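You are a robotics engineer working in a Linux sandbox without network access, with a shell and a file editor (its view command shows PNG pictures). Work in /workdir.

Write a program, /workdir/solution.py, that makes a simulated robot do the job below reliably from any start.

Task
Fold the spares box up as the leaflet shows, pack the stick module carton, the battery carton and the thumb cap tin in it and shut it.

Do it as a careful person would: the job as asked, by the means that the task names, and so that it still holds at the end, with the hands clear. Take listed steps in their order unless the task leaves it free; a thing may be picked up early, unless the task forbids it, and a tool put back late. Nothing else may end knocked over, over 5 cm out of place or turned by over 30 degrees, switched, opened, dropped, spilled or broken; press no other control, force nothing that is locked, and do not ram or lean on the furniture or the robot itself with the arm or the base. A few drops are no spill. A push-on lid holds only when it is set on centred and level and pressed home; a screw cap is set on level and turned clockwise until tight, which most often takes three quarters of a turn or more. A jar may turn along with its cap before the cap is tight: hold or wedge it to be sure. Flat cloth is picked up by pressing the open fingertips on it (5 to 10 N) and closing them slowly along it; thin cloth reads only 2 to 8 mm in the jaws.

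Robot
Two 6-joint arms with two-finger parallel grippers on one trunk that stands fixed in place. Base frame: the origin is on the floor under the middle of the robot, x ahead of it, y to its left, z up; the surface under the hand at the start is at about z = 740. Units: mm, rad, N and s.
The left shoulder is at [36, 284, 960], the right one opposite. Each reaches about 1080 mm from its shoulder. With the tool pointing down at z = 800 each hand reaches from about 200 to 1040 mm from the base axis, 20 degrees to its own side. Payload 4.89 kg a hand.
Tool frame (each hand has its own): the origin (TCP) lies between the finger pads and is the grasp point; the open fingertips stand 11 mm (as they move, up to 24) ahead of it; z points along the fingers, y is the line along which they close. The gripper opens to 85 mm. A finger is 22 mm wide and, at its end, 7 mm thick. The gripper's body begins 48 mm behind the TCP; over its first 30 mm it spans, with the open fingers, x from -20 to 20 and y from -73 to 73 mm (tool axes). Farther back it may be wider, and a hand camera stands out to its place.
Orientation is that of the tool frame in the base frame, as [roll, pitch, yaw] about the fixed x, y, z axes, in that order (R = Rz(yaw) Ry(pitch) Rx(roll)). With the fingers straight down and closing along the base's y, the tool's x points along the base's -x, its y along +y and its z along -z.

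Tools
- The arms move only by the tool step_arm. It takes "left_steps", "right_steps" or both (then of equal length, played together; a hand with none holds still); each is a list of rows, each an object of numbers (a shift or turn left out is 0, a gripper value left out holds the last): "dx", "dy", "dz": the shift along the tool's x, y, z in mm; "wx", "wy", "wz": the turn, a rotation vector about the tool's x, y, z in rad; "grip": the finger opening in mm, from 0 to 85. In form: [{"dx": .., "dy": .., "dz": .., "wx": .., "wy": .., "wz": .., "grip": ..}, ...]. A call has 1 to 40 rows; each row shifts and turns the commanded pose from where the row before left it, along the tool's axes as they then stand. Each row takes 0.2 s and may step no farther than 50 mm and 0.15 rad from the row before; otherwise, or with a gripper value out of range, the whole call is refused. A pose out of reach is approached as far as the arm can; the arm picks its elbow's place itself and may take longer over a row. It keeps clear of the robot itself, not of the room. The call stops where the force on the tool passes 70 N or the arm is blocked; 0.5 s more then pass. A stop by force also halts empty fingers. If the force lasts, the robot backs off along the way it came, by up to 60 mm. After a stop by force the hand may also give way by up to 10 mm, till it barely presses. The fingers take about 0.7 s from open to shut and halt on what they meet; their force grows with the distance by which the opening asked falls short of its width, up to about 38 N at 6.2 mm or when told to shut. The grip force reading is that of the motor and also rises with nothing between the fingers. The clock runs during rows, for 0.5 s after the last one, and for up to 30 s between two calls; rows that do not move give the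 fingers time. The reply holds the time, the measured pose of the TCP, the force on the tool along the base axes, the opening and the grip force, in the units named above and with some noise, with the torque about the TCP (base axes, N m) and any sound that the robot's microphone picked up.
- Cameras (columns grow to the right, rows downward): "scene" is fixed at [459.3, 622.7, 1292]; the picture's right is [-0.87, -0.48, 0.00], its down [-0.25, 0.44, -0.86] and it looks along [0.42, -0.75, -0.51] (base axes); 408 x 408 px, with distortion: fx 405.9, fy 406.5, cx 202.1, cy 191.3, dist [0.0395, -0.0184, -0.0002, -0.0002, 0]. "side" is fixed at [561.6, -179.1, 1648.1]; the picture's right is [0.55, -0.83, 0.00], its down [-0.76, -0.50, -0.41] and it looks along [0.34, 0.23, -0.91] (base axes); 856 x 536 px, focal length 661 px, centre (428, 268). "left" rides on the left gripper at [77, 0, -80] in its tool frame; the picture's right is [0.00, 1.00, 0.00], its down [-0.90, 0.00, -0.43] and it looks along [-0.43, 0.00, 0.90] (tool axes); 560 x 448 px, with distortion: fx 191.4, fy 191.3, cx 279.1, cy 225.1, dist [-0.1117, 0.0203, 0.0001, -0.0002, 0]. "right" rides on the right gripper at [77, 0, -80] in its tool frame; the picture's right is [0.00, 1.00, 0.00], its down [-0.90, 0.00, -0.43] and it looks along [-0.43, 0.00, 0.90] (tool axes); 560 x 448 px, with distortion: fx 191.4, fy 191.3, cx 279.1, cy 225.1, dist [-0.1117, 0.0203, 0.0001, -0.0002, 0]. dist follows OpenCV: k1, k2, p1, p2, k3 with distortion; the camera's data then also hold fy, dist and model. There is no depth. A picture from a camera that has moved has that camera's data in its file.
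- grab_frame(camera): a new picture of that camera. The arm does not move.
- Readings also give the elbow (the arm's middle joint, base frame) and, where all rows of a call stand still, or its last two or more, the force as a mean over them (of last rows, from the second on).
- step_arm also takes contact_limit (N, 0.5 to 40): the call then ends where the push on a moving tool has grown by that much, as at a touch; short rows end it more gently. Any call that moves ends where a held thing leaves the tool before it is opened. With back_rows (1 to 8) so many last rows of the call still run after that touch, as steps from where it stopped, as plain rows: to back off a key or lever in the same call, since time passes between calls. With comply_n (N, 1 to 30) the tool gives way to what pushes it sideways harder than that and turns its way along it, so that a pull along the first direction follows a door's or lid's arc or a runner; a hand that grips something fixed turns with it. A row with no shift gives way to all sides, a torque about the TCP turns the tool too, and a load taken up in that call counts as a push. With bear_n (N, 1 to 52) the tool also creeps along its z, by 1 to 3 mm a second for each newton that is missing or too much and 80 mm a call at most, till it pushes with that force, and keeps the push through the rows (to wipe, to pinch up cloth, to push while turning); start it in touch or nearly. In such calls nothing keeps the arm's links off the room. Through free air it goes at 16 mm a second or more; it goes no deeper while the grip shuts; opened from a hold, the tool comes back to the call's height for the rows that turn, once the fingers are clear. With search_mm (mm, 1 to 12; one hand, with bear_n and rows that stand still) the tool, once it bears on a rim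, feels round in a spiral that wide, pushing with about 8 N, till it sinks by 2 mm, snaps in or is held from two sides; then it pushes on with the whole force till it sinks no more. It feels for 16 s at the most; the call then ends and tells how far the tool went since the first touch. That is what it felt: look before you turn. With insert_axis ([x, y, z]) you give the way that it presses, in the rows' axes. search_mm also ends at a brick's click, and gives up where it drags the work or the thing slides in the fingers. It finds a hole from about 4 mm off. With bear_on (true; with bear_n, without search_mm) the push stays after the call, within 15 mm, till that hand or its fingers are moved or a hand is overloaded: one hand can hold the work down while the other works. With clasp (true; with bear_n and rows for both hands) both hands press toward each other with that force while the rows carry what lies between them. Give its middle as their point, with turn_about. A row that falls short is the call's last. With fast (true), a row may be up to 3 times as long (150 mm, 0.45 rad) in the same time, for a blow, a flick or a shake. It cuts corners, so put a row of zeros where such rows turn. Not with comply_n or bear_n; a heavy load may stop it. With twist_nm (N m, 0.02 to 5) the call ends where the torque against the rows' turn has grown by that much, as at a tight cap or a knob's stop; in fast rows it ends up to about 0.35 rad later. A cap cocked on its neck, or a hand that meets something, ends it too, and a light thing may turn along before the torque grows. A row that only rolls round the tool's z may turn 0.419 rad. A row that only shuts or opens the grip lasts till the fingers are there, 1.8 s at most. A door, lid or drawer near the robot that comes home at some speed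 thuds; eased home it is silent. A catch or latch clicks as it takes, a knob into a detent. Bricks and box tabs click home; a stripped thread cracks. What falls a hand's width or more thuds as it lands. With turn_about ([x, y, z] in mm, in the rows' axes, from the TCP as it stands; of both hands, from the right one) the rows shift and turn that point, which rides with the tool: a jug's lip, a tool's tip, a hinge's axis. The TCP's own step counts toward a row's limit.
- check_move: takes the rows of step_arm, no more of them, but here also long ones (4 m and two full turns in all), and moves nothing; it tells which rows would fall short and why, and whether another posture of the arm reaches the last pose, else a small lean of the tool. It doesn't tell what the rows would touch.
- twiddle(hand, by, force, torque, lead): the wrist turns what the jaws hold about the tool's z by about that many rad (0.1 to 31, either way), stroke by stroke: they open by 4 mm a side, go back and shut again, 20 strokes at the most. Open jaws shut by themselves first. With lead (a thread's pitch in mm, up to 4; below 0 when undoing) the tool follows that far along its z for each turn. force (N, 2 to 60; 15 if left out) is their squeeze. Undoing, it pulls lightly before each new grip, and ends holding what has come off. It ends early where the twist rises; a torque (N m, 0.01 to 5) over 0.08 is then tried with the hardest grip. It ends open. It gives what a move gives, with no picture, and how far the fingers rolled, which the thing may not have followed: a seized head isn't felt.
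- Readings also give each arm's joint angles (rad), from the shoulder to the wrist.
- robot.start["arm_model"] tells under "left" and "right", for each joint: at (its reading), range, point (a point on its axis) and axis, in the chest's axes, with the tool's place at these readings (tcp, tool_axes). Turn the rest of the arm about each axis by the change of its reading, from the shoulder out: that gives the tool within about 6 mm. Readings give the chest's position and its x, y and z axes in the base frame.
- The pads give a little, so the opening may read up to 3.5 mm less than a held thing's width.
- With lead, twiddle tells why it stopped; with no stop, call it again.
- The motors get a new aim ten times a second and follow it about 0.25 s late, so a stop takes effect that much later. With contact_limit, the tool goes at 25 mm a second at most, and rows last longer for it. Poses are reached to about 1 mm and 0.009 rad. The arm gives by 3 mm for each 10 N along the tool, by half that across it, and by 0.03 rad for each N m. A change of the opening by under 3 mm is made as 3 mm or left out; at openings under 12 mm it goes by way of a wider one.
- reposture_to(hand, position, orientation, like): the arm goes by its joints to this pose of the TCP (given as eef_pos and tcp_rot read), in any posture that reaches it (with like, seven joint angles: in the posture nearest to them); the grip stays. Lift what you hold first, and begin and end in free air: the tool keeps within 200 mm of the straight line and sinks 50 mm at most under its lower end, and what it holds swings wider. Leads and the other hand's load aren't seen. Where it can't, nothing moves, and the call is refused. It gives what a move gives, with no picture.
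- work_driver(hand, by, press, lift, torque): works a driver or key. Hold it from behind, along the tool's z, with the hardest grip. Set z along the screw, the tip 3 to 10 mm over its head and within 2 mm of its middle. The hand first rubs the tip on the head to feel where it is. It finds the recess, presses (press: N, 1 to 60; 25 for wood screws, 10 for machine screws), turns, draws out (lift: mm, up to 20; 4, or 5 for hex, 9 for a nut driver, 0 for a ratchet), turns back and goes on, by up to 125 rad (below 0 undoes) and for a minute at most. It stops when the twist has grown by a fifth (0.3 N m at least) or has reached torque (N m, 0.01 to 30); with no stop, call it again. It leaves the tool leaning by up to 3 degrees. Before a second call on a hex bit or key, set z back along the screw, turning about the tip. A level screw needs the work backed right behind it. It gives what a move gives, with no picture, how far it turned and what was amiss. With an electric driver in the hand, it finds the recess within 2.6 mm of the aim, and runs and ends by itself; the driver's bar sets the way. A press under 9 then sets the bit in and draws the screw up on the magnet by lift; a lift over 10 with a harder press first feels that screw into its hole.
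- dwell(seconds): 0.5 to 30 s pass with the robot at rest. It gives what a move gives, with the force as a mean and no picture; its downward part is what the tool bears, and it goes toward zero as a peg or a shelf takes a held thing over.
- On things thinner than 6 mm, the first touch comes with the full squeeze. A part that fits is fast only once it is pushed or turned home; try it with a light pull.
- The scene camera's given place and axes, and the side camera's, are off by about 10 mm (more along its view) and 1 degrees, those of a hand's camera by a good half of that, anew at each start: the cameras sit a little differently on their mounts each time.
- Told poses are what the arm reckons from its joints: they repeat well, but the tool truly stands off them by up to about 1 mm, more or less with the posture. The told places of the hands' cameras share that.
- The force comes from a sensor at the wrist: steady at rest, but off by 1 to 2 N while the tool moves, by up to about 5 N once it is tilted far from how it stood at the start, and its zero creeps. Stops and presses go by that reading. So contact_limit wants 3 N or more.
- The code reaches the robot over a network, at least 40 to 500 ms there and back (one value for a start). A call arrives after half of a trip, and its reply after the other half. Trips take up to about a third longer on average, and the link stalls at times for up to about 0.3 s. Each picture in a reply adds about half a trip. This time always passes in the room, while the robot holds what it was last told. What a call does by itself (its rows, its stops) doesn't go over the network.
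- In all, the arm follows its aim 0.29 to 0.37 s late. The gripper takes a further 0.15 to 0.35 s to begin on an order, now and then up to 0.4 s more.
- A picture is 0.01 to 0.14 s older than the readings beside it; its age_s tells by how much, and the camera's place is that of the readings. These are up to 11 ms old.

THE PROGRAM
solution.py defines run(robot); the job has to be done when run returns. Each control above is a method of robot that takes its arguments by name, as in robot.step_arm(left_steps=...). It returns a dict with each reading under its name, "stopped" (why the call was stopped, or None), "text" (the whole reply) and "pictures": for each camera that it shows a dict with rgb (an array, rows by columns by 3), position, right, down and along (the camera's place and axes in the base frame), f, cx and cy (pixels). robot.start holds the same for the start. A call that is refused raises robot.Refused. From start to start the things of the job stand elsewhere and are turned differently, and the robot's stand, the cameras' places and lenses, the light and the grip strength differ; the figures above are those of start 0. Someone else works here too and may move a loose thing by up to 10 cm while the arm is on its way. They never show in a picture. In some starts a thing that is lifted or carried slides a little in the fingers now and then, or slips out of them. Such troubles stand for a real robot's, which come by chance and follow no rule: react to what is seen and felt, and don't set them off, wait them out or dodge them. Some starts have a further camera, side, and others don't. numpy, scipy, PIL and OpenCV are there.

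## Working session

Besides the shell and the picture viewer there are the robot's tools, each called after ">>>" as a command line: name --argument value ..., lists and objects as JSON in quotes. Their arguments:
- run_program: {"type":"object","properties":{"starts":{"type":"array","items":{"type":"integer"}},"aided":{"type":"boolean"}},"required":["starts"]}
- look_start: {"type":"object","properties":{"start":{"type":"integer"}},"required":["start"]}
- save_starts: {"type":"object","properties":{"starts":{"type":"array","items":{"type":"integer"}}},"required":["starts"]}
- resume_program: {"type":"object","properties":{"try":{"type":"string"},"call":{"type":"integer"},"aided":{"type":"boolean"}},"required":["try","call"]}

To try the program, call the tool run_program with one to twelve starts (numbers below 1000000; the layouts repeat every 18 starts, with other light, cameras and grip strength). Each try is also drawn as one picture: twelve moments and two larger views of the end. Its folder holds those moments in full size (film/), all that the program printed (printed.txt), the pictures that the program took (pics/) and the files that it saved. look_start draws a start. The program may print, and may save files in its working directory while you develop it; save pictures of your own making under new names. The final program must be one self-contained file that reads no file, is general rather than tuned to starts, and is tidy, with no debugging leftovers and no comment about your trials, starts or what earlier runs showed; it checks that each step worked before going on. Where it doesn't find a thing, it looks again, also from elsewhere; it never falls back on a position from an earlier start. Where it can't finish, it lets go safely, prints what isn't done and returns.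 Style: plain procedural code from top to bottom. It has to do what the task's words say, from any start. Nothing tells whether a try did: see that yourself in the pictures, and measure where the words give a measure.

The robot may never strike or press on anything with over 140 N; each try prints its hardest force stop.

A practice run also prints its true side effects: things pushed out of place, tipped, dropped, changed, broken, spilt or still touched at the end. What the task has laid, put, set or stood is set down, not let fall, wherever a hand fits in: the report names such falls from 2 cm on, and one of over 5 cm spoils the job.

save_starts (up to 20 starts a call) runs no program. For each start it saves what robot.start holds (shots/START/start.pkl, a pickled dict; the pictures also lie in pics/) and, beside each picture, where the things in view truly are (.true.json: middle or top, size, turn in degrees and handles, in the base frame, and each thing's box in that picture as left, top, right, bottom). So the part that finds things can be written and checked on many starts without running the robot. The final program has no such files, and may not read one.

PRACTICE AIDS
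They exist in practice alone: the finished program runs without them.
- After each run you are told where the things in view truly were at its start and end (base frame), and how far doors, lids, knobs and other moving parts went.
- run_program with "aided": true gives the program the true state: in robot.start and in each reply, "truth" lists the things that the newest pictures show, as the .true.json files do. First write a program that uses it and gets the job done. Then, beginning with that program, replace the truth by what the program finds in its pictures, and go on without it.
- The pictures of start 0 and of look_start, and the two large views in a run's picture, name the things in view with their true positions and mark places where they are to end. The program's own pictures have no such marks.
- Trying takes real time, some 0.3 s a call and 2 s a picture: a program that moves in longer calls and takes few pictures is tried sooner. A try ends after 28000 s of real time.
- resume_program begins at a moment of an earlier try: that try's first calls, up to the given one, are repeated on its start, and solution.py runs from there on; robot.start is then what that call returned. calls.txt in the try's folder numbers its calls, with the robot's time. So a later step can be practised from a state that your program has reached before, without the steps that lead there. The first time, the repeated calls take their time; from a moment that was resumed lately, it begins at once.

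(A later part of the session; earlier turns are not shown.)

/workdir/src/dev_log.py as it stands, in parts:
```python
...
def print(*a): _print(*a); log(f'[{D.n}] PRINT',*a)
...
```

```bash
cd /workdir && sed -n 960,1579p solution.py
```

```text
    start = on_front(42, 32, 3)
    go(s, [raised(s, 110, 37), aim((-130, 90 * s, 110), sideways(s), 37), at(start, 66, 37, 55), at(start, 66, 37, 25)])
    go(s, [at(start, 66, 37)] + [at(on_front(wall, radius), lean, 37) for wall, radius, lean in (
        (52, 34, 56), (70, 34, 38), (88, 32, 20), (90, 26, 10), (90, 18, 3), (90, 10, 0))], speed=30)
    for width, radius in ((31, 9), (25, 9), (19, 11), (13, 13)):
        go(s, [at(on_front(90, radius), 0, width)] * 3, speed=40)
    go(s, [aim((-58.4, 45 * s, 15), sideways(s), 0, fingertip(9))] * 5)
    return 7 < opening(s) < 11.5


def slide_box(s, place):
    """Slides the box, which this hand pinches, to a place."""
    position, axes = S.aim[s]
    arm, path = to_box(position), []
    change = np.r_[place[:2] - S.box[:2], wrap(place[2] - S.box[2])]
    for part in np.linspace(0, 1, 2 + int(abs(change[2]) / 15))[1:]:
        x, y, yaw = S.box + part * change
        path.append((np.r_[x, y, S.table] + rot("z", yaw) @ arm, rot("z", part * change[2]) @ axes, None))
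    go(s, path + path[-1:] * 2, speed=60, turn=0.4)
    S.box = S.box + change


def press_tabs_home(s):
    """Presses the wall top until the tabs click in; the other hand draws the wall down with it and lets go."""
    axes, edge = rot("x", -15 * s) @ sideways(s), fingertip(x=11)
    go(s, [raised(s, 110, 0), aim((-57, 52 * s, 85), axes, 0, edge), aim((-57, 52 * s, 52), axes, 0, edge)])
    bear_down(s, 46)
    go(-s, [shifted(-s, (0, 0, -9))] * 4, speed=15)
    wait(-s, 5, 30)
    call("dwell", seconds=2)
    lift_off(-s, 60)
    lift_off(s, 30)
    step_aside(-s, 110)
    step_aside(s, 110)


def lock_front():
    """Rolls the front wall over the ears and clicks its tabs into the floor."""
    if S.fold["front", 0] > 82:
        return
    get_ready()
    hold_and_look(1, 5, 55, 0)
    brace(-1)
    lift_off(1)
    step_aside(1)
    if S.fold["top", 0] + S.fold["inner", 0] < 60:
        roll_front(1)
    pinched = pinch_front(1)
    if not pinched:
        wait(1, 5, 66)
        go(1, [shifted(1, (-25, 0, 10)), shifted(1, (-45, 0, 70))], speed=60)
        step_aside(1, 110)
    lift_off(-1, 60)
    go(-1, [aim((20, -160, 85), sideways(-1))])
    if pinched:
        slide_box(1, S.work + (52, 0, 0))
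        press_tabs_home(-1)
        S.fold.update({**LOCKED, ("side", 1): 90, ("side", -1): 90})
    look_from(-1, 0, [LOCKED] + UNLOCKED)
    if S.fold["front", 0] < 82:
        raise RuntimeError("the front wall's tabs are not locked")


def grip_side(s, lean=0):
    """Pinches the top of a side wall, with the wrist leaning toward the tray's front."""
    def at(above):
        place = lean / 1.5 - 15, s * (SIDE_HINGE + 29 * cos(S.fold["side", s])), 29 + above
        return aim(tipped(place, S.fold[FLOOR]), rot("y", S.fold[FLOOR] - lean) @ DOWN, 24)

    go(s, [raised(s, 110, 24), at(55), at(28)])
    descend(s, at(0))
    wait(s, 4, 0)
    if opening(s) < 0.8:
        raise RuntimeError("the side wall is not between the fingers")


def free_side(s):
    wait(s, 3, 24)
    go(s, [raised(s, 110)])


def carry_box(s, place):
    """Slides the tray to a place by a side wall."""
    for _ in range(4):
        grip_side(s)
        slide_box(s, place)
        free_side(s)
        look_at_tray(s)
        if box_is_at(place, 8):
            return
    raise RuntimeError("the box could not be slid to its place")


def look_at_tray(s):
    go(s, [raised(s, 110)] + [aim((20, 60 * s, 135), DOWN)] * 3)
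    measure_box(s)


def get_ready():
    """Brings the box to the place of work and clears the space around it."""
    step_aside(1, 120, 175)
    look_at_tray(-1)
    standing = [s for s in (-1, 1) if S.fold["side", s] > 70]
    if not standing:
        drag_blank(S.work)
    elif not box_is_at(S.work, 8):
        step_aside(-standing[0], 120, 175)
        carry_box(standing[0], S.work)
    make_room()


def look_at_lid(s):
    """Measures the box and its raised lid from high above."""
    go(s, [raised(s, 110), aim((0, 130 * s, 265), DOWN, None, LENS)]
       + [aim((45, 110 * s, 265), rot("y", -12) @ DOWN, None, LENS)] * 3)
    measure_box(s, swings(BACK, LID, last=66), swings(FLAP, last=60))


def on_lid(back, lid, radius, above=CARD / 2):
    """The place (u, z) on the lid's outer face at these fold angles."""
    return (BACK_HINGE, CARD / 2) + BACK_HEIGHT * ray(back) + radius * ray(back + lid) + above * ray(back + lid - 90)


def tip_tray(s, tilt):
    """Tips the tray, which this hand pinches, about the back wall's crease."""
    position, axes = to_box(S.aim[s][0]), box_axes().T @ S.aim[s][1]
    path = [aim(tipped(position, turn), rot("y", turn) @ axes, None, np.zeros(3))
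            for turn in np.linspace(0, tilt - S.fold[FLOOR], 9)[1:]]
    S.carried = s
    outcome = go(s, path + path[-1:] * 2, speed=40, turn=0.4)
    S.carried = None
    if outcome == "lost" or opening(s) < 0.8:
        raise RuntimeError("the side wall has slipped from the fingers")
    S.fold[FLOOR] = tilt


def rock_box():
    """Rocks the box, whose back wall is folded, from its lid onto its floor or the other way."""
    floor, back = S.fold[FLOOR], S.fold[BACK]
    grip_side(1, 45)
    tip_tray(1, back)
    S.fold[BACK] = floor
    free_side(1)


def fold_back():
    """Folds the back wall square by tipping the tray onto it, and leaves the box lying on its lid."""
    if S.fold[FLOOR] > 38:
        return
    if S.fold[FLOOR] < 5:
        get_ready()
    if S.fold[BACK] > 32:
        rock_box()
    S.fold.update({FLOOR: S.fold[FLOOR] + S.fold[BACK], BACK: 0})
    hold_and_look(-1, 165, -55, 30)
    grip_side(1, 60)
    tip_tray(1, 93)
    call("dwell", seconds=5)
    tip_tray(1, 52)
    free_side(1)
    look_from(1, 138, TRAY_SWINGS)
    let_go_of_panel(-1)
    if S.fold[FLOOR] <= 38:
        raise RuntimeError("the back wall does not stay folded")


def fold_lid_flap():
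    """Folds the lid's flap no farther than square: its spring is what holds the lid shut."""
    flap = SimpleNamespace(hinge=np.array([TUCK_HINGE, 30]), outward=np.array([1.0, 0]),
                           length=TUCK_LENGTH, axes=sideways(1), pad=1)
    hold_and_look(-1, 165, -55, 140)
    for _ in range(3):
        if S.fold[FLAP] < 38:
            offsets = stand_flap(1, flap, S.fold[FLAP], 60, 3)
            go(1, [on_flap(flap, *(offsets + flap_edge(91, TUCK_LENGTH)), 60, 3, 9)], speed=25)
            call("dwell", seconds=4)
            go(1, [on_flap(flap, 28, z, 60, 3, 9) for z in (36, 70)], speed=60)
            go(1, [aim((215, 65, 105), sideways(1), 0)] * 3)
            measure_box(1, swings(FLAP, last=66))
    let_go_of_panel(-1)
    if S.fold[FLAP] < 38:
        raise RuntimeError("the lid's flap does not stand")


def fold_wings_and_flap():
    fold_back()
    crease_pair("wing", 172, WING_HINGE, WING_WIDTH, 82)
    fold_lid_flap()


def set_on_floor():
    """Sets the box back on its floor, with the lid standing open."""
    if S.fold[FLOOR] > 5:
        look_from(1, 110)
        rock_box()
    step_aside(1, 210)
    look_at_lid(-1)
    if S.fold[BACK] < 22:
        raise RuntimeError("the lid does not stand open")


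def shut_lid():
    """Swings the lid down with the left hand while the right one steers its flap in."""
    lean, width = 34, 66
    axes, pad = rot("y", lean) @ sideways(1), fingertip(width, pad=-1)

    def behind(place):
        return aim((place[0], 0, place[1]), axes, width, pad - (0, 7, 0))

    def astride(ajar):
        """One finger is on the lid, the other one behind the back wall."""
        ahead = width * cos(lean) - 3.5
        return aim((BACK_HINGE - ahead, 0, BACK_HEIGHT + CARD + ahead * sin(ajar) / cos(ajar)), axes, width, pad)

    def in_front(u, z, tilt=0, x=-11):
        return aim((u, 0, z), rot("y", -tilt) @ DOWN, 0, fingertip(x=x))

    # The right hand holds the box by the outer edge of the wall top.
    hold = [in_front(-64, RIM + 3.6, 30, -4)] + [in_front(-61.8, RIM - 5.4, 30, -4)] * 3
    go(-1, [raised(-1, 110, 0), in_front(-90, 85, 30, -4), hold[0]])
    zero = force(-1)
    go(-1, hold, speed=25)
    if (force(-1) - zero)[2] < 3:
        raise RuntimeError("the front wall is not under the fingers")

    # The left hand swings the back wall upright and the lid over, wings first.
    back, lid = S.fold[BACK], min(S.fold[LID], 44)
    start = on_lid(back, lid, 96, 16)
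    go(1, [raised(1, 210), behind((start[0] + 25, 190)), behind(start + (15, 35)), behind(start)])
    go(1, [behind(on_lid(a, max(lid, 5), 99)) for a in (48, 62, 75, 88) if a > back], speed=60)
    go(1, [behind(on_lid(89, a, r)) for a, r in ((12, 96), (25, 88), (35, 80), (46, 72), (56, 64)) if a > lid]
       + [astride(28), astride(24)], speed=40)
    call("dwell", seconds=3)

    # The right hand pushes the flap's edge in behind the wall and guides it down.
    go(-1, [in_front(-63, RIM + 5.6, 30), in_front(-72, RIM + 4.6, 22), in_front(-80, RIM + 2.6)], speed=40)
    go(-1, [in_front(u, RIM + 2.6) for u in (-70, -64, -57, -46.5, -46.5)], speed=15)
    zero = force(1)
    go(1, [astride(ajar) for ajar in (18, 12, 6, 6)], speed=15)
    for u in (-43.5, -40.5):
        if (force(1) - zero)[2] > 10:
            go(-1, [in_front(u, RIM + 2.6)] * 3, speed=15)
            go(1, [astride(6)] * 2, speed=15)
    if (force(1) - zero)[2] <= 10:
        go(-1, [in_front(-62, RIM + 4.6), in_front(-95, 70, 15)], speed=40)
        go(1, [shifted(1, (6, 0, 5)), shifted(1, (10, 0, 45))], speed=40)
        go(1, [aim((-20, 0, RIM + 30), sideways(1), 0)] * 3)
        go(1, [aim((-20, 0, RIM + 0.5), sideways(1), 0)] * 2, speed=20)
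        call("dwell", seconds=4)
        go(1, [shifted(1, (0, 0, 15))], speed=20)
        S.fold.update(SHUT)
    else:
        go(1, [astride(25)], speed=20)
        go(-1, [in_front(-80, RIM + 2.6), in_front(-72, RIM + 4.6, 22)] + hold, speed=40)
        go(1, [behind(on_lid(*pose)) for pose in ((89, 56, 64), (85, 46, 80), (45, 40, 99))], speed=60)
        S.fold.update({BACK: 50, LID: 42})
        lift_off(-1, 30)
    go(1, [shifted(1, (50, 0, 40)), aim((190, 0, 170), sideways(1), 0)])


def is_shut():
    return S.fold[BACK] > 80 and abs(S.fold[BACK] + S.fold[LID] - 180) < 5


def turn_and_shut():
    """Turns the box side-on to the robot, so that the arms work from its front and back, and shuts it."""
    if is_shut():
        return
    place = S.work + (77, -10, 90)
    step_aside(1, 210, 280)
    go(1, [(np.r_[place[:2] + (30, 280), S.table + 210], DOWN, 0)])
    look_at_tray(-1)
    if not box_is_at(place, 15):
        carry_box(-1, place)
    shut_lid()
    go(-1, [raised(-1, 110)] + [aim((-170, 0, 150), rot("y", -25) @ DOWN, None, LENS)] * 3)
    measure_box(-1, *LID_SWINGS)
    if not is_shut():
        raise RuntimeError("the lid does not stay shut")


# ---------------------------------------------------------------- packing

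def item_place(name):
    """The middle of an item's underside, in the box's frame."""
    u, v, _ = to_box(np.r_[S.item[name][:2], 0])
    return np.array([u, v, CARD if abs(u) < 62 and abs(v) < 87 else 0])


def hand_for(name):
    return 1 if item_place(name)[1] > 0 else -1


def find_items(names):
    """Looks for items from both sides of the box, and from other places while one is missing."""
    missing = set(names)
    for u, left, right, height, lean in ((60, 170, -170, 280, 25), (-30, 280, 0, 235, 0), (150, 230, -230, 300, 15),
                                         (-20, 130, -130, 300, 0), (110, 120, -120, 330, 35)):
        for s in BOTH:
            step_aside(s, 150)
        move({s: [aim((u, v, height), rot("y", -lean) @ DOWN, 0, LENS)] * 3 for s, v in zip(BOTH, (left, right))})
        for s in BOTH:
            missing -= set(see_items(s, sorted(missing)))
            if not missing:
                return
    raise RuntimeError("the " + " and the ".join(sorted(missing)) + " could not be found")


def outline_of(pose, length, width, is_round=False):
    """Points around a rectangle or a disc on the table."""
    points = ray(np.arange(0, 360, 5)).T
    if not is_round:
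        points /= np.abs(points).max(1, keepdims=True)
    return pose[:2] + points * (length / 2, width / 2) @ rot("z", pose[2])[:2, :2].T


def space_beside(name, turn, span, lean):
    """The free space for the fingers beside an item, with the tool turned so far; they are thicker higher up."""
    def space_to(outline):
        ahead, across = ((outline - S.item[name][:2]) @ rot("z", turn)[:2, :2]).T
        gaps = np.abs(across) - span / 2
        return gaps[(ahead > -16 - 25 * sin(lean)) & (ahead < 16) & (gaps > -3)].min(initial=99)

    others = [outline_of(S.item[other], *ITEMS[other].size[:2], ITEMS[other].round)
              for other in S.item if other != name]
    walls = outline_of(S.box, 2 * BACK_HINGE, 2 * SIDE_HINGE)
    return min([23, space_to(walls) - 10] + [space_to(outline) for outline in others])


def grasp_for(s, name, lean):
    """The handiest way to take an item with this lean of the tool that leaves space for the fingers."""
    x, y, yaw = S.item[name]
    length, width, _ = ITEMS[name].size
    bearing = np.degrees(np.arctan2(y - s * SHOULDER[1], x - SHOULDER[0]))
    middle, limit = (bearing, 55) if lean else (-55 * s, 90)
    if ITEMS[name].round:
        ways = [((bearing if lean else S.box[2] - 90 * s) + s * more, length) for more in (0, 45, -45, 90)]
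    else:
        ways = [(middle + wrap(turn - middle, 180), span) for turn, span in ((yaw - 90, length), (yaw, width))]
    turn, span = max((way for way in ways if abs(way[0] - middle) <= limit),
                     key=lambda way: min(space_beside(name, *way, lean), 15))
    space = space_beside(name, turn, span, lean)
    return SimpleNamespace(hand=s, lean=lean, axes=rot("z", turn - S.box[2]) @ rot("y", -lean) @ DOWN,
                           span=span, point=fingertip(span), space=space, room=max(2 * space - 22, 9))


def least_lean(s, name):
    """The smallest lean of the tool at which the arm reaches an item with something to spare."""
    for lean, spare in ((0, 20), (15, 15), (25, 8), (32, 3), (40, 0)):
        if reaches(s, aim(item_place(name) + (spare, 0, 8), grasp_for(s, name, lean).axes)):
            return lean
    raise RuntimeError(f"the {name} is out of reach")


def via_lane(s, goal, height):
    """Waypoints to a goal by way of the lane beside the box, with the TCP at this height there."""
    above, axes, _ = raised(s, height)
    start, end = to_box(above), to_box(goal[0])
    lane = s * max(s * start[1], s * end[1], 175)
    return [(above, axes, None), (to_base((min(start[0], 250), lane, start[2])), axes, None),
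            (to_base((min(end[0], 250), lane, max(end[2], height))), goal[1], goal[2]), goal]


def pick(name):
    """Takes an item, looking at it again just before; returns the grasp."""
    for _ in range(6):
        s = hand_for(name)
        step_aside(-s, 110, 230)
        lean, expected = least_lean(s, name), item_place(name)

        def at(back):
            place = item_place(name) + (0, 0, 8) - back * grasp.axes[:, 2]
            return aim(place, grasp.axes, grasp.span + grasp.room, grasp.point)

        grasp = grasp_for(s, name, lean)
        go(s, via_lane(s, at(85), 120) + [at(85)] * 2)
        if not see_items(s, [name]):
            find_items([name])
            continue
        if np.linalg.norm(item_place(name) - expected) > 12:
            continue
        grasp = grasp_for(s, name, lean)
        go(s, [at(85), at(60), at(28), at(28)], speed=80)
        if go(s, [at(0)], contact_limit=7) == "done":
            wait(s, 4, grasp.span - 8)
            if -5 < opening(s) - grasp.span < 3:
                S.carried = s
                if go(s, [shifted(s, (0, 0, 28))] * 2, speed=60) == "done" and holds(grasp):
                    return grasp
                S.carried = None
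        wait(s, 3, grasp.span + grasp.room)
        go(s, [raised(s, 100)])
        find_items([other for other in ITEMS if other == name or not is_packed(other)])
    raise RuntimeError(f"the {name} could not be picked up")


def holds(grasp):
    return opening(grasp.hand) > grasp.span - 5


def set_down(grasp, u, v, floor, axes):
    """Lowers the held item until it touches, and lets go if that is about where the floor is."""
    s = grasp.hand
    for height, speed, limit in ((17, 45, 6), (-2, 10, 3.5)):
        go(s, [aim((u, v, floor + height), axes, None, grasp.point)], speed=speed, contact_limit=limit)
        if not holds(grasp):
            return False
    landed = where(s, grasp.point)[2] < floor + 18
    if landed:
        S.carried = None
        wait(s, 3, grasp.span + 12)
        go(s, [shifted(s, -60 * axes[:, 2])], speed=80)
    return landed


def free_spot(s, name):
    """A place beside the box that is clear of the other items and of the folding."""
    others = [item_place(other) for other in S.item if other != name]
    spots = [np.array([u, v * s, 0]) for u, v in ((200, 190), (170, 190), (225, 190), (140, 205), (110, 212))]
    return max(spots, key=lambda spot: min([90] + [np.linalg.norm(spot - other) for other in others]))


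def park(name, grasp):
    """Sets the held item down beside the box, where an upright hand can take it."""
    s = grasp.hand
    u, v, _ = free_spot(s, name)
    goal = aim((u, v, 36), grasp.axes, None, grasp.point)
    if go(s, via_lane(s, goal, goal[0][2] - S.table), speed=100) == "done" and holds(grasp):
        set_down(grasp, u, v, 0, grasp.axes)
        S.item[name][:2] = to_base((u, v, 0))[:2]
    S.carried = None
    go(s, [raised(s, 110, grasp.span + 20)])
    if not see_items(s, [name]):
        find_items([name])


def lies_aside(name):
    u, v, _ = item_place(name)
    return u < 260 and abs(v) > (195 if u < 135 else 165)


def make_room():
    """Moves the items that lie in the way of the folding, or far off, to the side of the box."""
    find_items(ITEMS)
    for name in sorted(ITEMS, key=lambda item: -grasp_for(hand_for(item), item, 15).space):
        for _ in range(3):
            if not lies_aside(name):
                park(name, pick(name))
        if not lies_aside(name):
            raise RuntimeError(f"the {name} could not be moved beside the box")
    for s in BOTH:
        step_aside(s, 120, 175)
    move({s: [aim((40, 175 * s, 120), DOWN)] for s in BOTH})


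def is_packed(name):
    return np.abs(item_place(name)[:2] - ITEMS[name].slot).max() < 9


def pack(name):
    """Puts an item in its place in the box and looks whether it lies there."""
    u, v = ITEMS[name].slot
    for _ in range(5):
        grasp = pick(name)
        s = grasp.hand
        if grasp.lean or grasp.span < ITEMS[name].size[0]:
            park(name, grasp)
            continue

        def at(across, height):
            return aim((u, across, height + 8), sideways(s), None, grasp.point)

        if item_place(name)[2]:
            path = [raised(s, 85)]
        else:
            path = via_lane(s, at(175 * s, 28), 54) + [at(135 * s, 28), at(128 * s, 58)]
        landed = False
        if go(s, path + [at(v, 58)] * 3, speed=100) == "done":
            measure_box(s)
            if go(s, [at(v, 55)] * 2, speed=40) == "done" and holds(grasp):
                landed = set_down(grasp, u, v, CARD, sideways(s))
                if not landed and holds(grasp):
                    go(s, [at(v, 70), at(175 * s, 70)], speed=80)
                    grasp.axes = sideways(s)
                    park(name, grasp)
        S.carried = None
        go(s, [raised(s, 110, grasp.span + 12), at(v, 95), at(v, 95)])
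        if not see_items(s, [name]):
            find_items([name])
        if landed and is_packed(name):
            return
    raise RuntimeError(f"the {name} is not in its place in the box")


def pack_items():
    find_items(ITEMS)
    for name in ITEMS:
        if not is_packed(name):
            pack(name)


# ---------------------------------------------------------------- the job

def survey(x, y):
    """The views of both hands from high over a place on the table."""
    move({s: [raised(s, 230)] + [(np.array([x, y + 140 * s, S.table + 230]), DOWN, 0)] * 3 for s in BOTH})
    return [with_cues(take_view(s)) for s in BOTH]


def circle_blank():
    """Three views of the blank from each hand, with the hand turned another way in each."""
    aside = {s: [(np.array([620, S.box[1] + 270 * s, S.table + 190]), DOWN, 0)] for s in BOTH}
    move(aside)
    views = []
    for s in BOTH:
        for yaw in (0, -75, 75):
            axes, shoulder = rot("z", yaw) @ DOWN, SHOULDER * (1, s)
            arm = (to_base((25, 0, 0)) - axes @ (50, 0, 0))[:2] - shoulder
            go(s, [(np.r_[shoulder + arm * min(1, 800 / np.linalg.norm(arm)), S.table + 175], axes, 0)] * 3)
            views.append(with_cues(take_view(s)))
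        go(s, aside[s])
    return views


def feel_table():
    """Finds the table's height by a touch on the blank."""
    s = 1 if S.box[1] > 0 else -1
    go(s, [aim((0, 60 * s, 120), DOWN, 0)] + [aim((0, 60 * s, 30), DOWN, 0)] * 3)
    zero = force(s)
    if go(s, [shifted(s, (0, 0, -60))], speed=12, contact_limit=5) != "touched":
        raise RuntimeError("the table could not be felt")
    push(s, (0, 0, -1), 6, zero, 0.5, 6)
    S.table += where(s)[2] - CARD - 0.5
    step_aside(s, 120)


def find_blank():
    """Finds the flat blank, the table's height and edges, and how the cameras sit on the hands."""
    for x, y in STATIONS:
        S.mount = {s: np.zeros(6) for s in BOTH}
        overview = survey(x, y)
        poses = [(find_pose(view, np.array([x + 50.0, y, 0]), S.fold, 210, 49), view) for view in overview]
        S.box = max(poses, key=lambda pair: clarity(pair[1], pair[0], S.fold))[0]
        views = circle_blank()
        if calibrate(views, S.box):
            feel_table()
            calibrate(views, S.box)
            S.front, S.left = table_edges(overview)
            S.work = np.array([S.front + 37, np.clip(S.left - 270, -20, 120), 0.0])
            return
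    raise RuntimeError("the blank could not be found")


def find_box(unsure):
    """Looks for the box afresh, and for how the panels stand that were being folded."""
    for x, y in STATIONS:
        if any([see_box(view, unsure) for view in survey(x, y)]):
            return
    raise RuntimeError("the box could not be found")


def let_go():
    """Sets down what is carried and takes the hands up and out; the one that holds the box down goes last."""
    S.aim = {s: measured(s) for s in BOTH}
    for s in sorted(BOTH, key=lambda hand: force(hand)[2]):
        if S.carried == s:
            S.carried = None
            go(s, [shifted(s, (0, 0, S.table + 15 - S.aim[s][0][2]))], contact_limit=4)
        if opening(s) > 0.8 and S.aim[s][0][2] < S.table + 170:
            wait(s, 4, min(opening(s) + 14, 85))
        position, axes = S.aim[s]
        axes = rot("y", np.degrees(np.arcsin(min(axes[0, 2], 0)))) @ axes  # a wrist leaning away is short of reach
        go(s, [(position - 50 * axes[:, 2], axes, None)], speed=60)
        step_aside(s, 210, 230)


STATIONS = (720, 30), (660, 160), (660, -100)
STEPS = {
    "find the blank": (find_blank, None),
    "fold up the sides": (fold_sides, pair_swings("side", "front ear", "back ear")),
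    "fold in the ears": (fold_ears, pair_swings("side", "front ear", "back ear")),
    "lock the front wall": (lock_front, pair_swings("side") + [[LOCKED] + UNLOCKED]),
    "fold the back wall": (fold_back, [TRAY_SWINGS]),
    "fold the lid's wings and flap": (fold_wings_and_flap, [TRAY_SWINGS] + pair_swings("wing")),
    "set the box on its floor": (set_on_floor, [TRAY_SWINGS]),
    "pack the cartons and the tin": (pack_items, []),
    "shut the lid": (turn_and_shut, LID_SWINGS),
}


def carry_out(name):
    """Does a step; after trouble it lets go, looks afresh and tries again. Tells whether the step is done."""
    step, unsure = STEPS[name]
    for attempt in range(4):
        try:
            if attempt:
                let_go()
            if attempt and unsure is not None:
                find_box(unsure)
            step()
            return True
        except (RuntimeError, ValueError, S.robot.Refused) as trouble:
            print(f"Trouble with the step '{name}': {trouble}")
    return False


def run(robot):
    """Does the steps in their order, takes the hands clear and tells what is left undone."""
    S.robot, S.now = robot, robot.start
    S.aim = {s: measured(s) for s in BOTH}
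    S.table, S.box, S.fold = TABLE_ABOUT, np.zeros(3), dict.fromkeys(MODEL.keys, 0.0)
    S.item, S.carried = {}, None
    left_to_do = list(STEPS)
    while left_to_do and carry_out(left_to_do[0]):
        left_to_do.pop(0)
    try:
        let_go()
    except (RuntimeError, robot.Refused) as trouble:
        print(f"The hands could not be taken clear: {trouble}")
    print("Not done: " + ", ".join(left_to_do) if left_to_do else "The box is folded, packed and shut.")
```

```bash
cd /workdir && python - <<'E'
import ast,re
src=open('solution.py').read()
t=ast.parse(src)
names=[]
for n in t.body:
    if isinstance(n,ast.FunctionDef): names.append(n.name)
    elif isinstance(n,ast.Assign):
        for tg in n.targets:
            for x in ast.walk(tg):
                if isinstance(x,ast.Name): names.append(x.id)
for n in names:
    c=len(re.findall(r'\b'+n+r'\b',src))
    if c<2: print('unused',n)
# unused locals / args
for f in ast.walk(t):
    if isinstance(f,ast.FunctionDef):
        st={x.id for x in ast.walk(f) if isinstance(x,ast.Name) and isinstance(x.ctx,ast.Store)}|{a.arg for a in f.args.args}
        ld={x.id for x in ast.walk(f) if isinstance(x,ast.Name) and isinstance(x.ctx,ast.Load)}
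        u=st-ld-{'_'}
        if u: print(f.name,u)
E
cp solution.py sol_v3.py; cp -r src src_bak10
```

```text
unused LID_LENGTH
unused run
```

>>> run_program --starts '[1026,1027,1028,1029,1030,1031]'

```text
start 1026: the program ran to its end; ended at 1094 s after 476 calls; force stops 0; side effects: none; picture: runs/079_start1026/film.png
truly, at the start (base frame, mm): spares box middle [751.0, 23.0, 741.0], turned -108.0 degrees; stick module carton middle [963.0, 133.0, 750.0], turned -105.0 degrees; spares box inside top [753.0, 22.0, 743.0], turned -108.0 degrees; battery carton middle [943.0, 207.0, 749.0], turned -95.0 degrees; thumb cap tin middle [1022.0, -175.0, 750.0], turned -63.0 degrees; spares box left front ear middle [702.0, 151.0, 741.0], turned to -0.0 degrees (shut 90.0, open 0.0); spares box inner wall middle [624.0, 63.0, 741.0], turned to -0.0 degrees (shut 90.0, open 0.0); spares box wall top middle [648.0, 55.0, 741.0], turned to -0.0 degrees (shut 90.0, open 0.0); spares box front wall middle [672.0, 48.0, 741.0], turned to -0.0 degrees (shut 90.0, open 0.0); spares box left side middle [784.0, 126.0, 741.0], turned to 0.0 degrees (shut 90.0, open 0.0); blue lead middle [808.0, 414.0, 742.0]; spares box left back ear middle [862.0, 101.0, 741.0], turned to 0.0 degrees (shut 90.0, open 0.0); spares box right front ear middle [637.0, -55.0, 741.0], turned to -0.0 degrees (shut 90.0, open 0.0); spares box back wall middle [830.0, -2.0, 741.0], turned to -0.0 degrees (shut 90.0, open 0.0); blue video plug middle [917.0, 369.0, 746.0], turned -90.0 degrees; spares box right side middle [718.0, -81.0, 741.0], turned to 0.0 degrees (shut 90.0, open 0.0)
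truly, at the end (base frame, mm): spares box middle [710.0, 14.0, 741.0], turned 0.0 degrees; stick module carton middle [661.0, 19.0, 753.0], turned -90.0 degrees; spares box inside top [710.0, 15.0, 743.0], turned 0.0 degrees; battery carton middle [708.0, 21.0, 752.0], turned -90.0 degrees; thumb cap tin middle [756.0, 20.0, 753.0], turned 28.0 degrees; spares box wall top middle [710.0, -45.0, 784.0], turned to 92.6 degrees (shut 90.0, open 0.0); spares box front wall middle [710.0, -48.0, 763.0], turned to 89.3 degrees (shut 90.0, open 0.0); spares box inner wall middle [710.0, -41.0, 763.0], turned to 86.5 degrees (shut 90.0, open 0.0); spares box lid flap middle [710.0, -37.0, 767.0], turned to 86.4 degrees (shut 90.0, open 0.0); spares box left front ear middle [651.0, -45.0, 763.0], turned to 89.5 degrees (shut 90.0, open 0.0); spares box right front ear middle [769.0, -44.0, 763.0], turned to 89.6 degrees (shut 90.0, open 0.0); spares box back wall middle [709.0, 76.0, 763.0], turned to 87.0 degrees (shut 90.0, open 0.0); spares box left back ear middle [647.0, 72.0, 763.0], turned to 89.3 degrees (shut 90.0, open 0.0); spares box right back ear middle [771.0, 73.0, 763.0], turned to 89.4 degrees (shut 90.0, open 0.0); spares box lid middle [710.0, 21.0, 784.0], turned to 93.0 degrees (shut 90.0, open 0.0); spares box left lid wing middle [628.0, 17.0, 769.0], turned to 91.6 degrees (shut 90.0, open 0.0)
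truly, parts that move: spares box left front ear turns from 90 (shut) to 0 (open) degrees: -0 at the start, -27.9 to 153.5 on the way, 89.5 at the end; spares box inner wall turns from 90 (shut) to 0 (open) degrees: -0 at the start, -0 to 113.1 on the way, 86.5 at the end; spares box wall top turns from 90 (shut) to 0 (open) degrees: -0 at the start, -0 to 94.3 on the way, 92.6 at the end; spares box front wall turns from 90 (shut) to 0 (open) degrees: -0 at the start, -1.8 to 90.8 on the way, 89.3 at the end; spares box left side turns from 90 (shut) to 0 (open) degrees: 0 at the start, 0 to 146.5 on the way, 89.8 at the end; spares box left back ear turns from 90 (shut) to 0 (open) degrees: 0 at the start, -27.9 to 151.4 on the way, 89.3 at the end; spares box right front ear turns from 90 (shut) to 0 (open) degrees: -0 at the start, -25.9 to 153.3 on the way, 89.6 at the end; spares box back wall turns from 90 (shut) to 0 (open) degrees: -0 at the start, -0.4 to 90.8 on the way, 87 at the end
The box is folded, packed and shut.

start 1027: the program ran to its end; ended at 931 s after 431 calls; force stops 0; side effects: none; picture: runs/079_start1027/film.png
truly, at the start (base frame, mm): spares box middle [764.0, -20.0, 741.0], turned -92.0 degrees; stick module carton middle [816.0, 216.0, 750.0], turned -77.0 degrees; spares box inside top [765.0, -20.0, 743.0], turned -92.0 degrees; battery carton middle [999.0, 230.0, 749.0], turned -58.0 degrees; thumb cap tin middle [888.0, -188.0, 750.0], turned -87.0 degrees; spares box right front ear middle [675.0, -125.0, 741.0], turned to -0.0 degrees (shut 90.0, open 0.0); blue lead middle [808.0, 414.0, 742.0]; spares box right side middle [760.0, -128.0, 741.0], turned to 0.0 degrees (shut 90.0, open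 0.0); spares box inner wall middle [631.0, -16.0, 741.0], turned to 0.0 degrees (shut 90.0, open 0.0); spares box wall top middle [655.0, -17.0, 741.0], turned to -0.0 degrees (shut 90.0, open 0.0); spares box front wall middle [680.0, -17.0, 741.0], turned to -0.0 degrees (shut 90.0, open 0.0); blue video plug middle [917.0, 369.0, 746.0], turned -90.0 degrees; spares box right back ear middle [843.0, -130.0, 741.0], turned to 0.0 degrees (shut 90.0, open 0.0); blue video plug middle [917.0, 461.0, 746.0], turned -90.0 degrees; red barrel plug middle [917.0, 522.0, 746.0], turned -90.0 degrees; spares box back wall middle [847.0, -22.0, 741.0], turned to -0.0 degrees (shut 90.0, open 0.0)
truly, at the end (base frame, mm): spares box middle [713.0, 13.0, 741.0], turned 0.0 degrees; stick module carton middle [662.0, 21.0, 753.0], turned -90.0 degrees; spares box inside top [713.0, 14.0, 743.0], turned 0.0 degrees; battery carton middle [710.0, 21.0, 752.0], turned -91.0 degrees; thumb cap tin middle [758.0, 20.0, 753.0], turned 3.0 degrees; spares box wall top middle [713.0, -46.0, 784.0], turned to 92.4 degrees (shut 90.0, open 0.0); spares box front wall middle [713.0, -49.0, 763.0], turned to 89.3 degrees (shut 90.0, open 0.0); spares box inner wall middle [713.0, -42.0, 763.0], turned to 86.7 degrees (shut 90.0, open 0.0); spares box lid flap middle [713.0, -38.0, 767.0], turned to 86.4 degrees (shut 90.0, open 0.0); spares box left front ear middle [653.0, -46.0, 763.0], turned to 89.5 degrees (shut 90.0, open 0.0); spares box right front ear middle [772.0, -46.0, 763.0], turned to 89.5 degrees (shut 90.0, open 0.0); spares box back wall middle [713.0, 75.0, 763.0], turned to 87.0 degrees (shut 90.0, open 0.0); spares box right back ear middle [775.0, 71.0, 763.0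], turned to 89.3 degrees (shut 90.0, open 0.0); spares box left back ear middle [651.0, 71.0, 763.0], turned to 89.3 degrees (shut 90.0, open 0.0); spares box lid middle [713.0, 20.0, 784.0], turned to 93.0 degrees (shut 90.0, open 0.0); spares box left lid wing middle [631.0, 17.0, 769.0], turned to 92.3 degrees (shut 90.0, open 0.0)
truly, parts that move: spares box right front ear turns from 90 (shut) to 0 (open) degrees: -0 at the start, -26.3 to 154.9 on the way, 89.5 at the end; spares box right side turns from 90 (shut) to 0 (open) degrees: 0 at the start, 0 to 145.5 on the way, 89.7 at the end; spares box inner wall turns from 90 (shut) to 0 (open) degrees: 0 at the start, 0 to 114.5 on the way, 86.7 at the end; spares box wall top turns from 90 (shut) to 0 (open) degrees: -0 at the start, -0 to 94.4 on the way, 92.4 at the end; spares box front wall turns from 90 (shut) to 0 (open) degrees: -0 at the start, -1.8 to 90.7 on the way, 89.3 at the end; spares box right back ear turns from 90 (shut) to 0 (open) degrees: 0 at the start, -26.3 to 150.6 on the way, 89.3 at the end; spares box back wall turns from 90 (shut) to 0 (open) degrees: -0 at the start, -0.5 to 90.6 on the way, 87 at the end; spares box left front ear turns from 90 (shut) to 0 (open) degrees: -0 at the start, -27.3 to 154.1 on the way, 89.5 at the end
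The box is folded, packed and shut.

start 1028: the program ran to its end; ended at 1140 s after 468 calls; force stops 0; side effects: none; picture: runs/079_start1028/film.png
truly, at the start (base frame, mm): spares box middle [746.0, 30.0, 741.0], turned -118.0 degrees; stick module carton middle [922.0, 202.0, 750.0], turned -79.0 degrees; spares box inside top [748.0, 29.0, 743.0], turned -118.0 degrees; battery carton middle [1002.0, 161.0, 749.0], turned -62.0 degrees; thumb cap tin middle [1005.0, -153.0, 750.0], turned -72.0 degrees; blue lead middle [808.0, 414.0, 742.0]; spares box right side middle [696.0, -66.0, 741.0], turned to 0.0 degrees (shut 90.0, open 0.0); spares box right front ear middle [620.0, -26.0, 741.0], turned to -0.0 degrees (shut 90.0, open 0.0); spares box right back ear middle [769.0, -104.0, 741.0], turned to 0.0 degrees (shut 90.0, open 0.0); blue video plug middle [917.0, 461.0, 746.0], turned -90.0 degrees; blue video plug middle [917.0, 369.0, 746.0], turned -90.0 degrees; red barrel plug middle [917.0, 522.0, 746.0], turned -90.0 degrees; spares box left front ear middle [721.0, 165.0, 741.0], turned to -0.0 degrees (shut 90.0, open 0.0); spares box right lid wing middle [846.0, -133.0, 741.0], turned to 0.0 degrees (shut 90.0, open 0.0); spares box front wall middle [672.0, 68.0, 741.0], turned to -0.0 degrees (shut 90.0, open 0.0); spares box wall top middle [650.0, 80.0, 741.0], turned to -0.0 degrees (shut 90.0, open 0.0)
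truly, at the end (base frame, mm): spares box middle [713.0, 12.0, 741.0], turned 0.0 degrees; stick module carton middle [663.0, 18.0, 753.0], turned -91.0 degrees; spares box inside top [713.0, 13.0, 743.0], turned 0.0 degrees; battery carton middle [711.0, 19.0, 752.0], turned -91.0 degrees; thumb cap tin middle [760.0, 19.0, 753.0], turned 19.0 degrees; spares box wall top middle [713.0, -47.0, 784.0], turned to 92.1 degrees (shut 90.0, open 0.0); spares box front wall middle [713.0, -50.0, 763.0], turned to 89.3 degrees (shut 90.0, open 0.0); spares box inner wall middle [713.0, -43.0, 763.0], turned to 86.9 degrees (shut 90.0, open 0.0); spares box lid flap middle [713.0, -39.0, 767.0], turned to 86.3 degrees (shut 90.0, open 0.0); spares box right front ear middle [772.0, -47.0, 763.0], turned to 89.5 degrees (shut 90.0, open 0.0); spares box left front ear middle [653.0, -47.0, 763.0], turned to 89.5 degrees (shut 90.0, open 0.0); spares box back wall middle [713.0, 74.0, 763.0], turned to 87.0 degrees (shut 90.0, open 0.0); spares box left back ear middle [651.0, 70.0, 763.0], turned to 89.3 degrees (shut 90.0, open 0.0); spares box right back ear middle [775.0, 70.0, 763.0], turned to 89.3 degrees (shut 90.0, open 0.0); spares box lid middle [713.0, 19.0, 784.0], turned to 93.1 degrees (shut 90.0, open 0.0); spares box right lid wing middle [794.0, 16.0, 769.0], turned to 92.3 degrees (shut 90.0, open 0.0)
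truly, parts that move: spares box right side turns from 90 (shut) to 0 (open) degrees: 0 at the start, -0.1 to 145.7 on the way, 89.8 at the end; spares box right front ear turns from 90 (shut) to 0 (open) degrees: -0 at the start, -26.9 to 156.7 on the way, 89.5 at the end; spares box right back ear turns from 90 (shut) to 0 (open) degrees: 0 at the start, -26.8 to 152.7 on the way, 89.3 at the end; spares box left front ear turns from 90 (shut) to 0 (open) degrees: -0 at the start, -27.9 to 154.7 on the way, 89.5 at the end; spares box right lid wing turns from 90 (shut) to 0 (open) degrees: 0 at the start, 0 to 160.3 on the way, 92.3 at the end; spares box front wall turns from 90 (shut) to 0 (open) degrees: -0 at the start, -1.8 to 91.4 on the way, 89.3 at the end; spares box wall top turns from 90 (shut) to 0 (open) degrees: -0 at the start, -0 to 94.7 on the way, 92.1 at the end; spares box left side turns from 90 (shut) to 0 (open) degrees: 0 at the start, 0 to 146.4 on the way, 89.8 at the end
The box is folded, packed and shut.

start 1029: the program ran to its end; ended at 1210 s after 517 calls; force stops 0; side effects: none; picture: runs/079_start1029/film.png
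truly, at the start (base frame, mm): spares box middle [789.0, 7.0, 741.0], turned -98.0 degrees; stick module carton middle [833.0, 188.0, 750.0], turned -65.0 degrees; spares box inside top [791.0, 7.0, 743.0], turned -98.0 degrees; battery carton middle [960.0, 176.0, 749.0], turned -92.0 degrees; thumb cap tin middle [866.0, -169.0, 750.0], turned -83.0 degrees; spares box right front ear middle [691.0, -89.0, 741.0], turned to -0.0 degrees (shut 90.0, open 0.0); spares box right side middle [775.0, -100.0, 741.0], turned to 0.0 degrees (shut 90.0, open 0.0); spares box left front ear middle [719.0, 125.0, 741.0], turned to -0.0 degrees (shut 90.0, open 0.0); spares box right back ear middle [857.0, -111.0, 741.0], turned to 0.0 degrees (shut 90.0, open 0.0); spares box inner wall middle [658.0, 25.0, 741.0], turned to 0.0 degrees (shut 90.0, open 0.0); spares box front wall middle [707.0, 18.0, 741.0], turned to -0.0 degrees (shut 90.0, open 0.0); spares box wall top middle [682.0, 21.0, 741.0], turned to -0.0 degrees (shut 90.0, open 0.0); spares box left side middle [804.0, 114.0, 741.0], turned to 0.0 degrees (shut 90.0, open 0.0); blue lead middle [808.0, 414.0, 742.0]; spares box back wall middle [872.0, -4.0, 741.0], turned to -0.0 degrees (shut 90.0, open 0.0); spares box right lid wing middle [939.0, -111.0, 741.0], turned to 0.0 degrees (shut 90.0, open 0.0)
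truly, at the end (base frame, mm): spares box middle [716.0, 31.0, 741.0], turned 0.0 degrees; stick module carton middle [660.0, 40.0, 753.0], turned -90.0 degrees; spares box inside top [716.0, 32.0, 743.0], turned 0.0 degrees; battery carton middle [709.0, 39.0, 752.0], turned -90.0 degrees; thumb cap tin middle [758.0, 38.0, 753.0], turned 9.0 degrees; spares box lid flap middle [716.0, 90.0, 893.0], turned to 63.4 degrees (shut 90.0, open 0.0); spares box lid middle [716.0, 113.0, 831.0], turned to 44.9 degrees (shut 90.0, open 0.0); spares box wall top middle [715.0, -63.0, 773.0], turned to 56.4 degrees (shut 90.0, open 0.0); spares box inner wall middle [715.0, -44.0, 785.0], turned to 57.9 degrees (shut 90.0, open 0.0); spares box left lid wing middle [634.0, 97.0, 832.0], turned to 90.4 degrees (shut 90.0, open 0.0); spares box right lid wing middle [799.0, 96.0, 832.0], turned to 89.1 degrees (shut 90.0, open 0.0); spares box front wall middle [715.0, -47.0, 755.0], turned to 40.0 degrees (shut 90.0, open 0.0); spares box right front ear middle [777.0, -31.0, 765.0], turned to 83.9 degrees (shut 90.0, open 0.0); spares box left front ear middle [654.0, -30.0, 765.0], turned to 84.1 degrees (shut 90.0, open 0.0); spares box back wall middle [716.0, 106.0, 758.0], turned to 51.5 degrees (shut 90.0, open 0.0); spares box right back ear middle [780.0, 90.0, 765.0], turned to 87.2 degrees (shut 90.0, open 0.0)
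truly, parts that move: spares box right front ear turns from 90 (shut) to 0 (open) degrees: -0 at the start, -27.5 to 153.2 on the way, 83.9 at the end; spares box right side turns from 90 (shut) to 0 (open) degrees: 0 at the start, -0.1 to 145.9 on the way, 85 at the end; spares box left front ear turns from 90 (shut) to 0 (open) degrees: -0 at the start, -27.1 to 153.4 on the way, 84.1 at the end; spares box right back ear turns from 90 (shut) to 0 (open) degrees: 0 at the start, -27.4 to 150.4 on the way, 87.2 at the end; spares box inner wall turns from 90 (shut) to 0 (open) degrees: 0 at the start, 0 to 107.1 on the way, 57.9 at the end; spares box front wall turns from 90 (shut) to 0 (open) degrees: -0 at the start, -1.8 to 91.3 on the way, 40 at the end; spares box wall top turns from 90 (shut) to 0 (open) degrees: -0 at the start, -0 to 97.9 on the way, 56.4 at the end; spares box left side turns from 90 (shut) to 0 (open) degrees: 0 at the start, -0.1 to 145.8 on the way, 84.8 at the end
Trouble with the step 'shut the lid': the front wall is not under the fingers
Trouble with the step 'shut the lid': the lid does not stay shut
Trouble with the step 'shut the lid': the box is not to be seen as it was expected
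Trouble with the step 'shut the lid': the lid does not stay shut
Not done: shut the lid

start 1030: the program ran to its end; ended at 974 s after 442 calls; force stops 0; side effects: none; picture: runs/079_start1030/film.png
truly, at the start (base frame, mm): spares box middle [757.0, 9.0, 741.0], turned -80.0 degrees; stick module carton middle [860.0, 244.0, 750.0], turned -80.0 degrees; spares box inside top [759.0, 10.0, 743.0], turned -80.0 degrees; battery carton middle [962.0, 196.0, 749.0], turned -101.0 degrees; thumb cap tin middle [841.0, -174.0, 750.0], turned -78.0 degrees; spares box right front ear middle [692.0, -112.0, 741.0], turned to -0.0 degrees (shut 90.0, open 0.0); spares box right side middle [776.0, -97.0, 741.0], turned to 0.0 degrees (shut 90.0, open 0.0); spares box left front ear middle [654.0, 100.0, 741.0], turned to -0.0 degrees (shut 90.0, open 0.0); spares box inner wall middle [627.0, -14.0, 741.0], turned to -0.0 degrees (shut 90.0, open 0.0); spares box wall top middle [651.0, -10.0, 741.0], turned to -0.0 degrees (shut 90.0, open 0.0); blue lead middle [808.0, 414.0, 742.0]; spares box left side middle [738.0, 116.0, 741.0], turned to 0.0 degrees (shut 90.0, open 0.0); spares box front wall middle [675.0, -5.0, 741.0], turned to -0.0 degrees (shut 90.0, open 0.0); spares box left back ear middle [819.0, 130.0, 741.0], turned to 0.0 degrees (shut 90.0, open 0.0); spares box right back ear middle [858.0, -82.0, 741.0], turned to 0.0 degrees (shut 90.0, open 0.0); polishing cloth middle [883.0, -466.0, 762.0], its own corners [[820.0, -409.0, 746.0], [797.0, -496.0, 743.0], [939.0, -435.0, 745.0], [926.0, -403.0, 748.0]], 26% lying open
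truly, at the end (base frame, mm): spares box middle [712.0, 11.0, 741.0], turned 1.0 degrees; stick module carton middle [664.0, 18.0, 753.0], turned -90.0 degrees; spares box inside top [712.0, 13.0, 743.0], turned 1.0 degrees; battery carton middle [712.0, 19.0, 752.0], turned -89.0 degrees; thumb cap tin middle [758.0, 18.0, 753.0], turned 12.0 degrees; spares box wall top middle [712.0, -47.0, 784.0], turned to 94.4 degrees (shut 90.0, open 0.0); spares box front wall middle [712.0, -50.0, 763.0], turned to 89.3 degrees (shut 90.0, open 0.0); spares box lid flap middle [712.0, -39.0, 768.0], turned to 86.7 degrees (shut 90.0, open 0.0); spares box inner wall middle [712.0, -43.0, 763.0], turned to 84.6 degrees (shut 90.0, open 0.0); spares box left front ear middle [653.0, -48.0, 763.0], turned to 89.5 degrees (shut 90.0, open 0.0); spares box right front ear middle [771.0, -46.0, 763.0], turned to 89.6 degrees (shut 90.0, open 0.0); spares box back wall middle [711.0, 74.0, 763.0], turned to 87.0 degrees (shut 90.0, open 0.0); spares box left back ear middle [649.0, 69.0, 763.0], turned to 89.3 degrees (shut 90.0, open 0.0); spares box right back ear middle [773.0, 71.0, 763.0], turned to 89.4 degrees (shut 90.0, open 0.0); spares box lid middle [712.0, 19.0, 785.0], turned to 92.6 degrees (shut 90.0, open 0.0); spares box left lid wing middle [630.0, 15.0, 769.0], turned to 91.7 degrees (shut 90.0, open 0.0)
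truly, parts that move: spares box right front ear turns from 90 (shut) to 0 (open) degrees: -0 at the start, -27.9 to 153.8 on the way, 89.6 at the end; spares box right side turns from 90 (shut) to 0 (open) degrees: 0 at the start, 0 to 146.5 on the way, 90.7 at the end; spares box left front ear turns from 90 (shut) to 0 (open) degrees: -0 at the start, -26 to 153.2 on the way, 89.5 at the end; spares box inner wall turns from 90 (shut) to 0 (open) degrees: -0 at the start, -0 to 108.6 on the way, 84.6 at the end; spares box wall top turns from 90 (shut) to 0 (open) degrees: -0 at the start, -0 to 97.8 on the way, 94.4 at the end; spares box left side turns from 90 (shut) to 0 (open) degrees: 0 at the start, 0 to 145.5 on the way, 89.7 at the end; spares box front wall turns from 90 (shut) to 0 (open) degrees: -0 at the start, -1.8 to 91.2 on the way, 89.3 at the end; spares box left back ear turns from 90 (shut) to 0 (open) degrees: 0 at the start, -26 to 149.8 on the way, 89.3 at the end
The box is folded, packed and shut.

start 1031: the program ran to its end; ended at 1098 s after 449 calls; force stops 0; side effects: none; picture: runs/079_start1031/film.png
truly, at the start (base frame, mm): spares box middle [783.0, 36.0, 741.0], turned -120.0 degrees; stick module carton middle [868.0, 209.0, 750.0], turned -69.0 degrees; spares box inside top [785.0, 35.0, 743.0], turned -120.0 degrees; battery carton middle [941.0, 177.0, 749.0], turned -69.0 degrees; thumb cap tin middle [930.0, -170.0, 750.0], turned -90.0 degrees; blue lead middle [808.0, 415.0, 742.0]; spares box right front ear middle [656.0, -16.0, 741.0], turned to -0.0 degrees (shut 90.0, open 0.0); spares box left front ear middle [763.0, 172.0, 741.0], turned to -0.0 degrees (shut 90.0, open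 0.0); spares box right side middle [730.0, -58.0, 741.0], turned to 0.0 degrees (shut 90.0, open 0.0); blue video plug middle [916.0, 369.0, 746.0], turned -90.0 degrees; spares box inner wall middle [668.0, 102.0, 741.0], turned to 0.0 degrees (shut 90.0, open 0.0); blue video plug middle [916.0, 461.0, 746.0], turned -90.0 degrees; spares box wall top middle [689.0, 90.0, 741.0], turned to -0.0 degrees (shut 90.0, open 0.0); spares box right back ear middle [802.0, -99.0, 741.0], turned to 0.0 degrees (shut 90.0, open 0.0); spares box front wall middle [711.0, 77.0, 741.0], turned to -0.0 degrees (shut 90.0, open 0.0); spares box left side middle [837.0, 130.0, 741.0], turned to 0.0 degrees (shut 90.0, open 0.0)
truly, at the end (base frame, mm): spares box middle [711.0, 12.0, 741.0], turned 0.0 degrees; stick module carton middle [663.0, 19.0, 753.0], turned -91.0 degrees; spares box inside top [711.0, 14.0, 743.0], turned 0.0 degrees; battery carton middle [708.0, 18.0, 752.0], turned -91.0 degrees; thumb cap tin middle [758.0, 19.0, 753.0], turned 0.0 degrees; spares box wall top middle [711.0, -46.0, 784.0], turned to 93.1 degrees (shut 90.0, open 0.0); spares box front wall middle [711.0, -50.0, 763.0], turned to 89.3 degrees (shut 90.0, open 0.0); spares box inner wall middle [711.0, -43.0, 763.0], turned to 86.0 degrees (shut 90.0, open 0.0); spares box lid flap middle [711.0, -38.0, 766.0], turned to 86.0 degrees (shut 90.0, open 0.0); spares box left front ear middle [652.0, -46.0, 763.0], turned to 89.5 degrees (shut 90.0, open 0.0); spares box right front ear middle [770.0, -46.0, 763.0], turned to 89.5 degrees (shut 90.0, open 0.0); spares box back wall middle [712.0, 75.0, 763.0], turned to 87.1 degrees (shut 90.0, open 0.0); spares box right back ear middle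 [774.0, 70.0, 763.0], turned to 89.4 degrees (shut 90.0, open 0.0); spares box left back ear middle [650.0, 71.0, 763.0], turned to 89.3 degrees (shut 90.0, open 0.0); spares box lid middle [711.0, 19.0, 784.0], turned to 93.4 degrees (shut 90.0, open 0.0); spares box left lid wing middle [630.0, 17.0, 768.0], turned to 90.9 degrees (shut 90.0, open 0.0)
truly, parts that move: spares box right front ear turns from 90 (shut) to 0 (open) degrees: -0 at the start, -26.3 to 153.6 on the way, 89.5 at the end; spares box left front ear turns from 90 (shut) to 0 (open) degrees: -0 at the start, -27.9 to 153.4 on the way, 89.5 at the end; spares box right side turns from 90 (shut) to 0 (open) degrees: 0 at the start, -0.1 to 145.5 on the way, 90.3 at the end; spares box inner wall turns from 90 (shut) to 0 (open) degrees: 0 at the start, 0 to 109.9 on the way, 86 at the end; spares box wall top turns from 90 (shut) to 0 (open) degrees: -0 at the start, -0 to 97.9 on the way, 93.1 at the end; spares box right back ear turns from 90 (shut) to 0 (open) degrees: 0 at the start, -26.3 to 150.7 on the way, 89.4 at the end; spares box front wall turns from 90 (shut) to 0 (open) degrees: -0 at the start, -1.8 to 91.4 on the way, 89.3 at the end; spares box left side turns from 90 (shut) to 0 (open) degrees: 0 at the start, 0 to 146.5 on the way, 89.7 at the end
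The box is folded, packed and shut.
```

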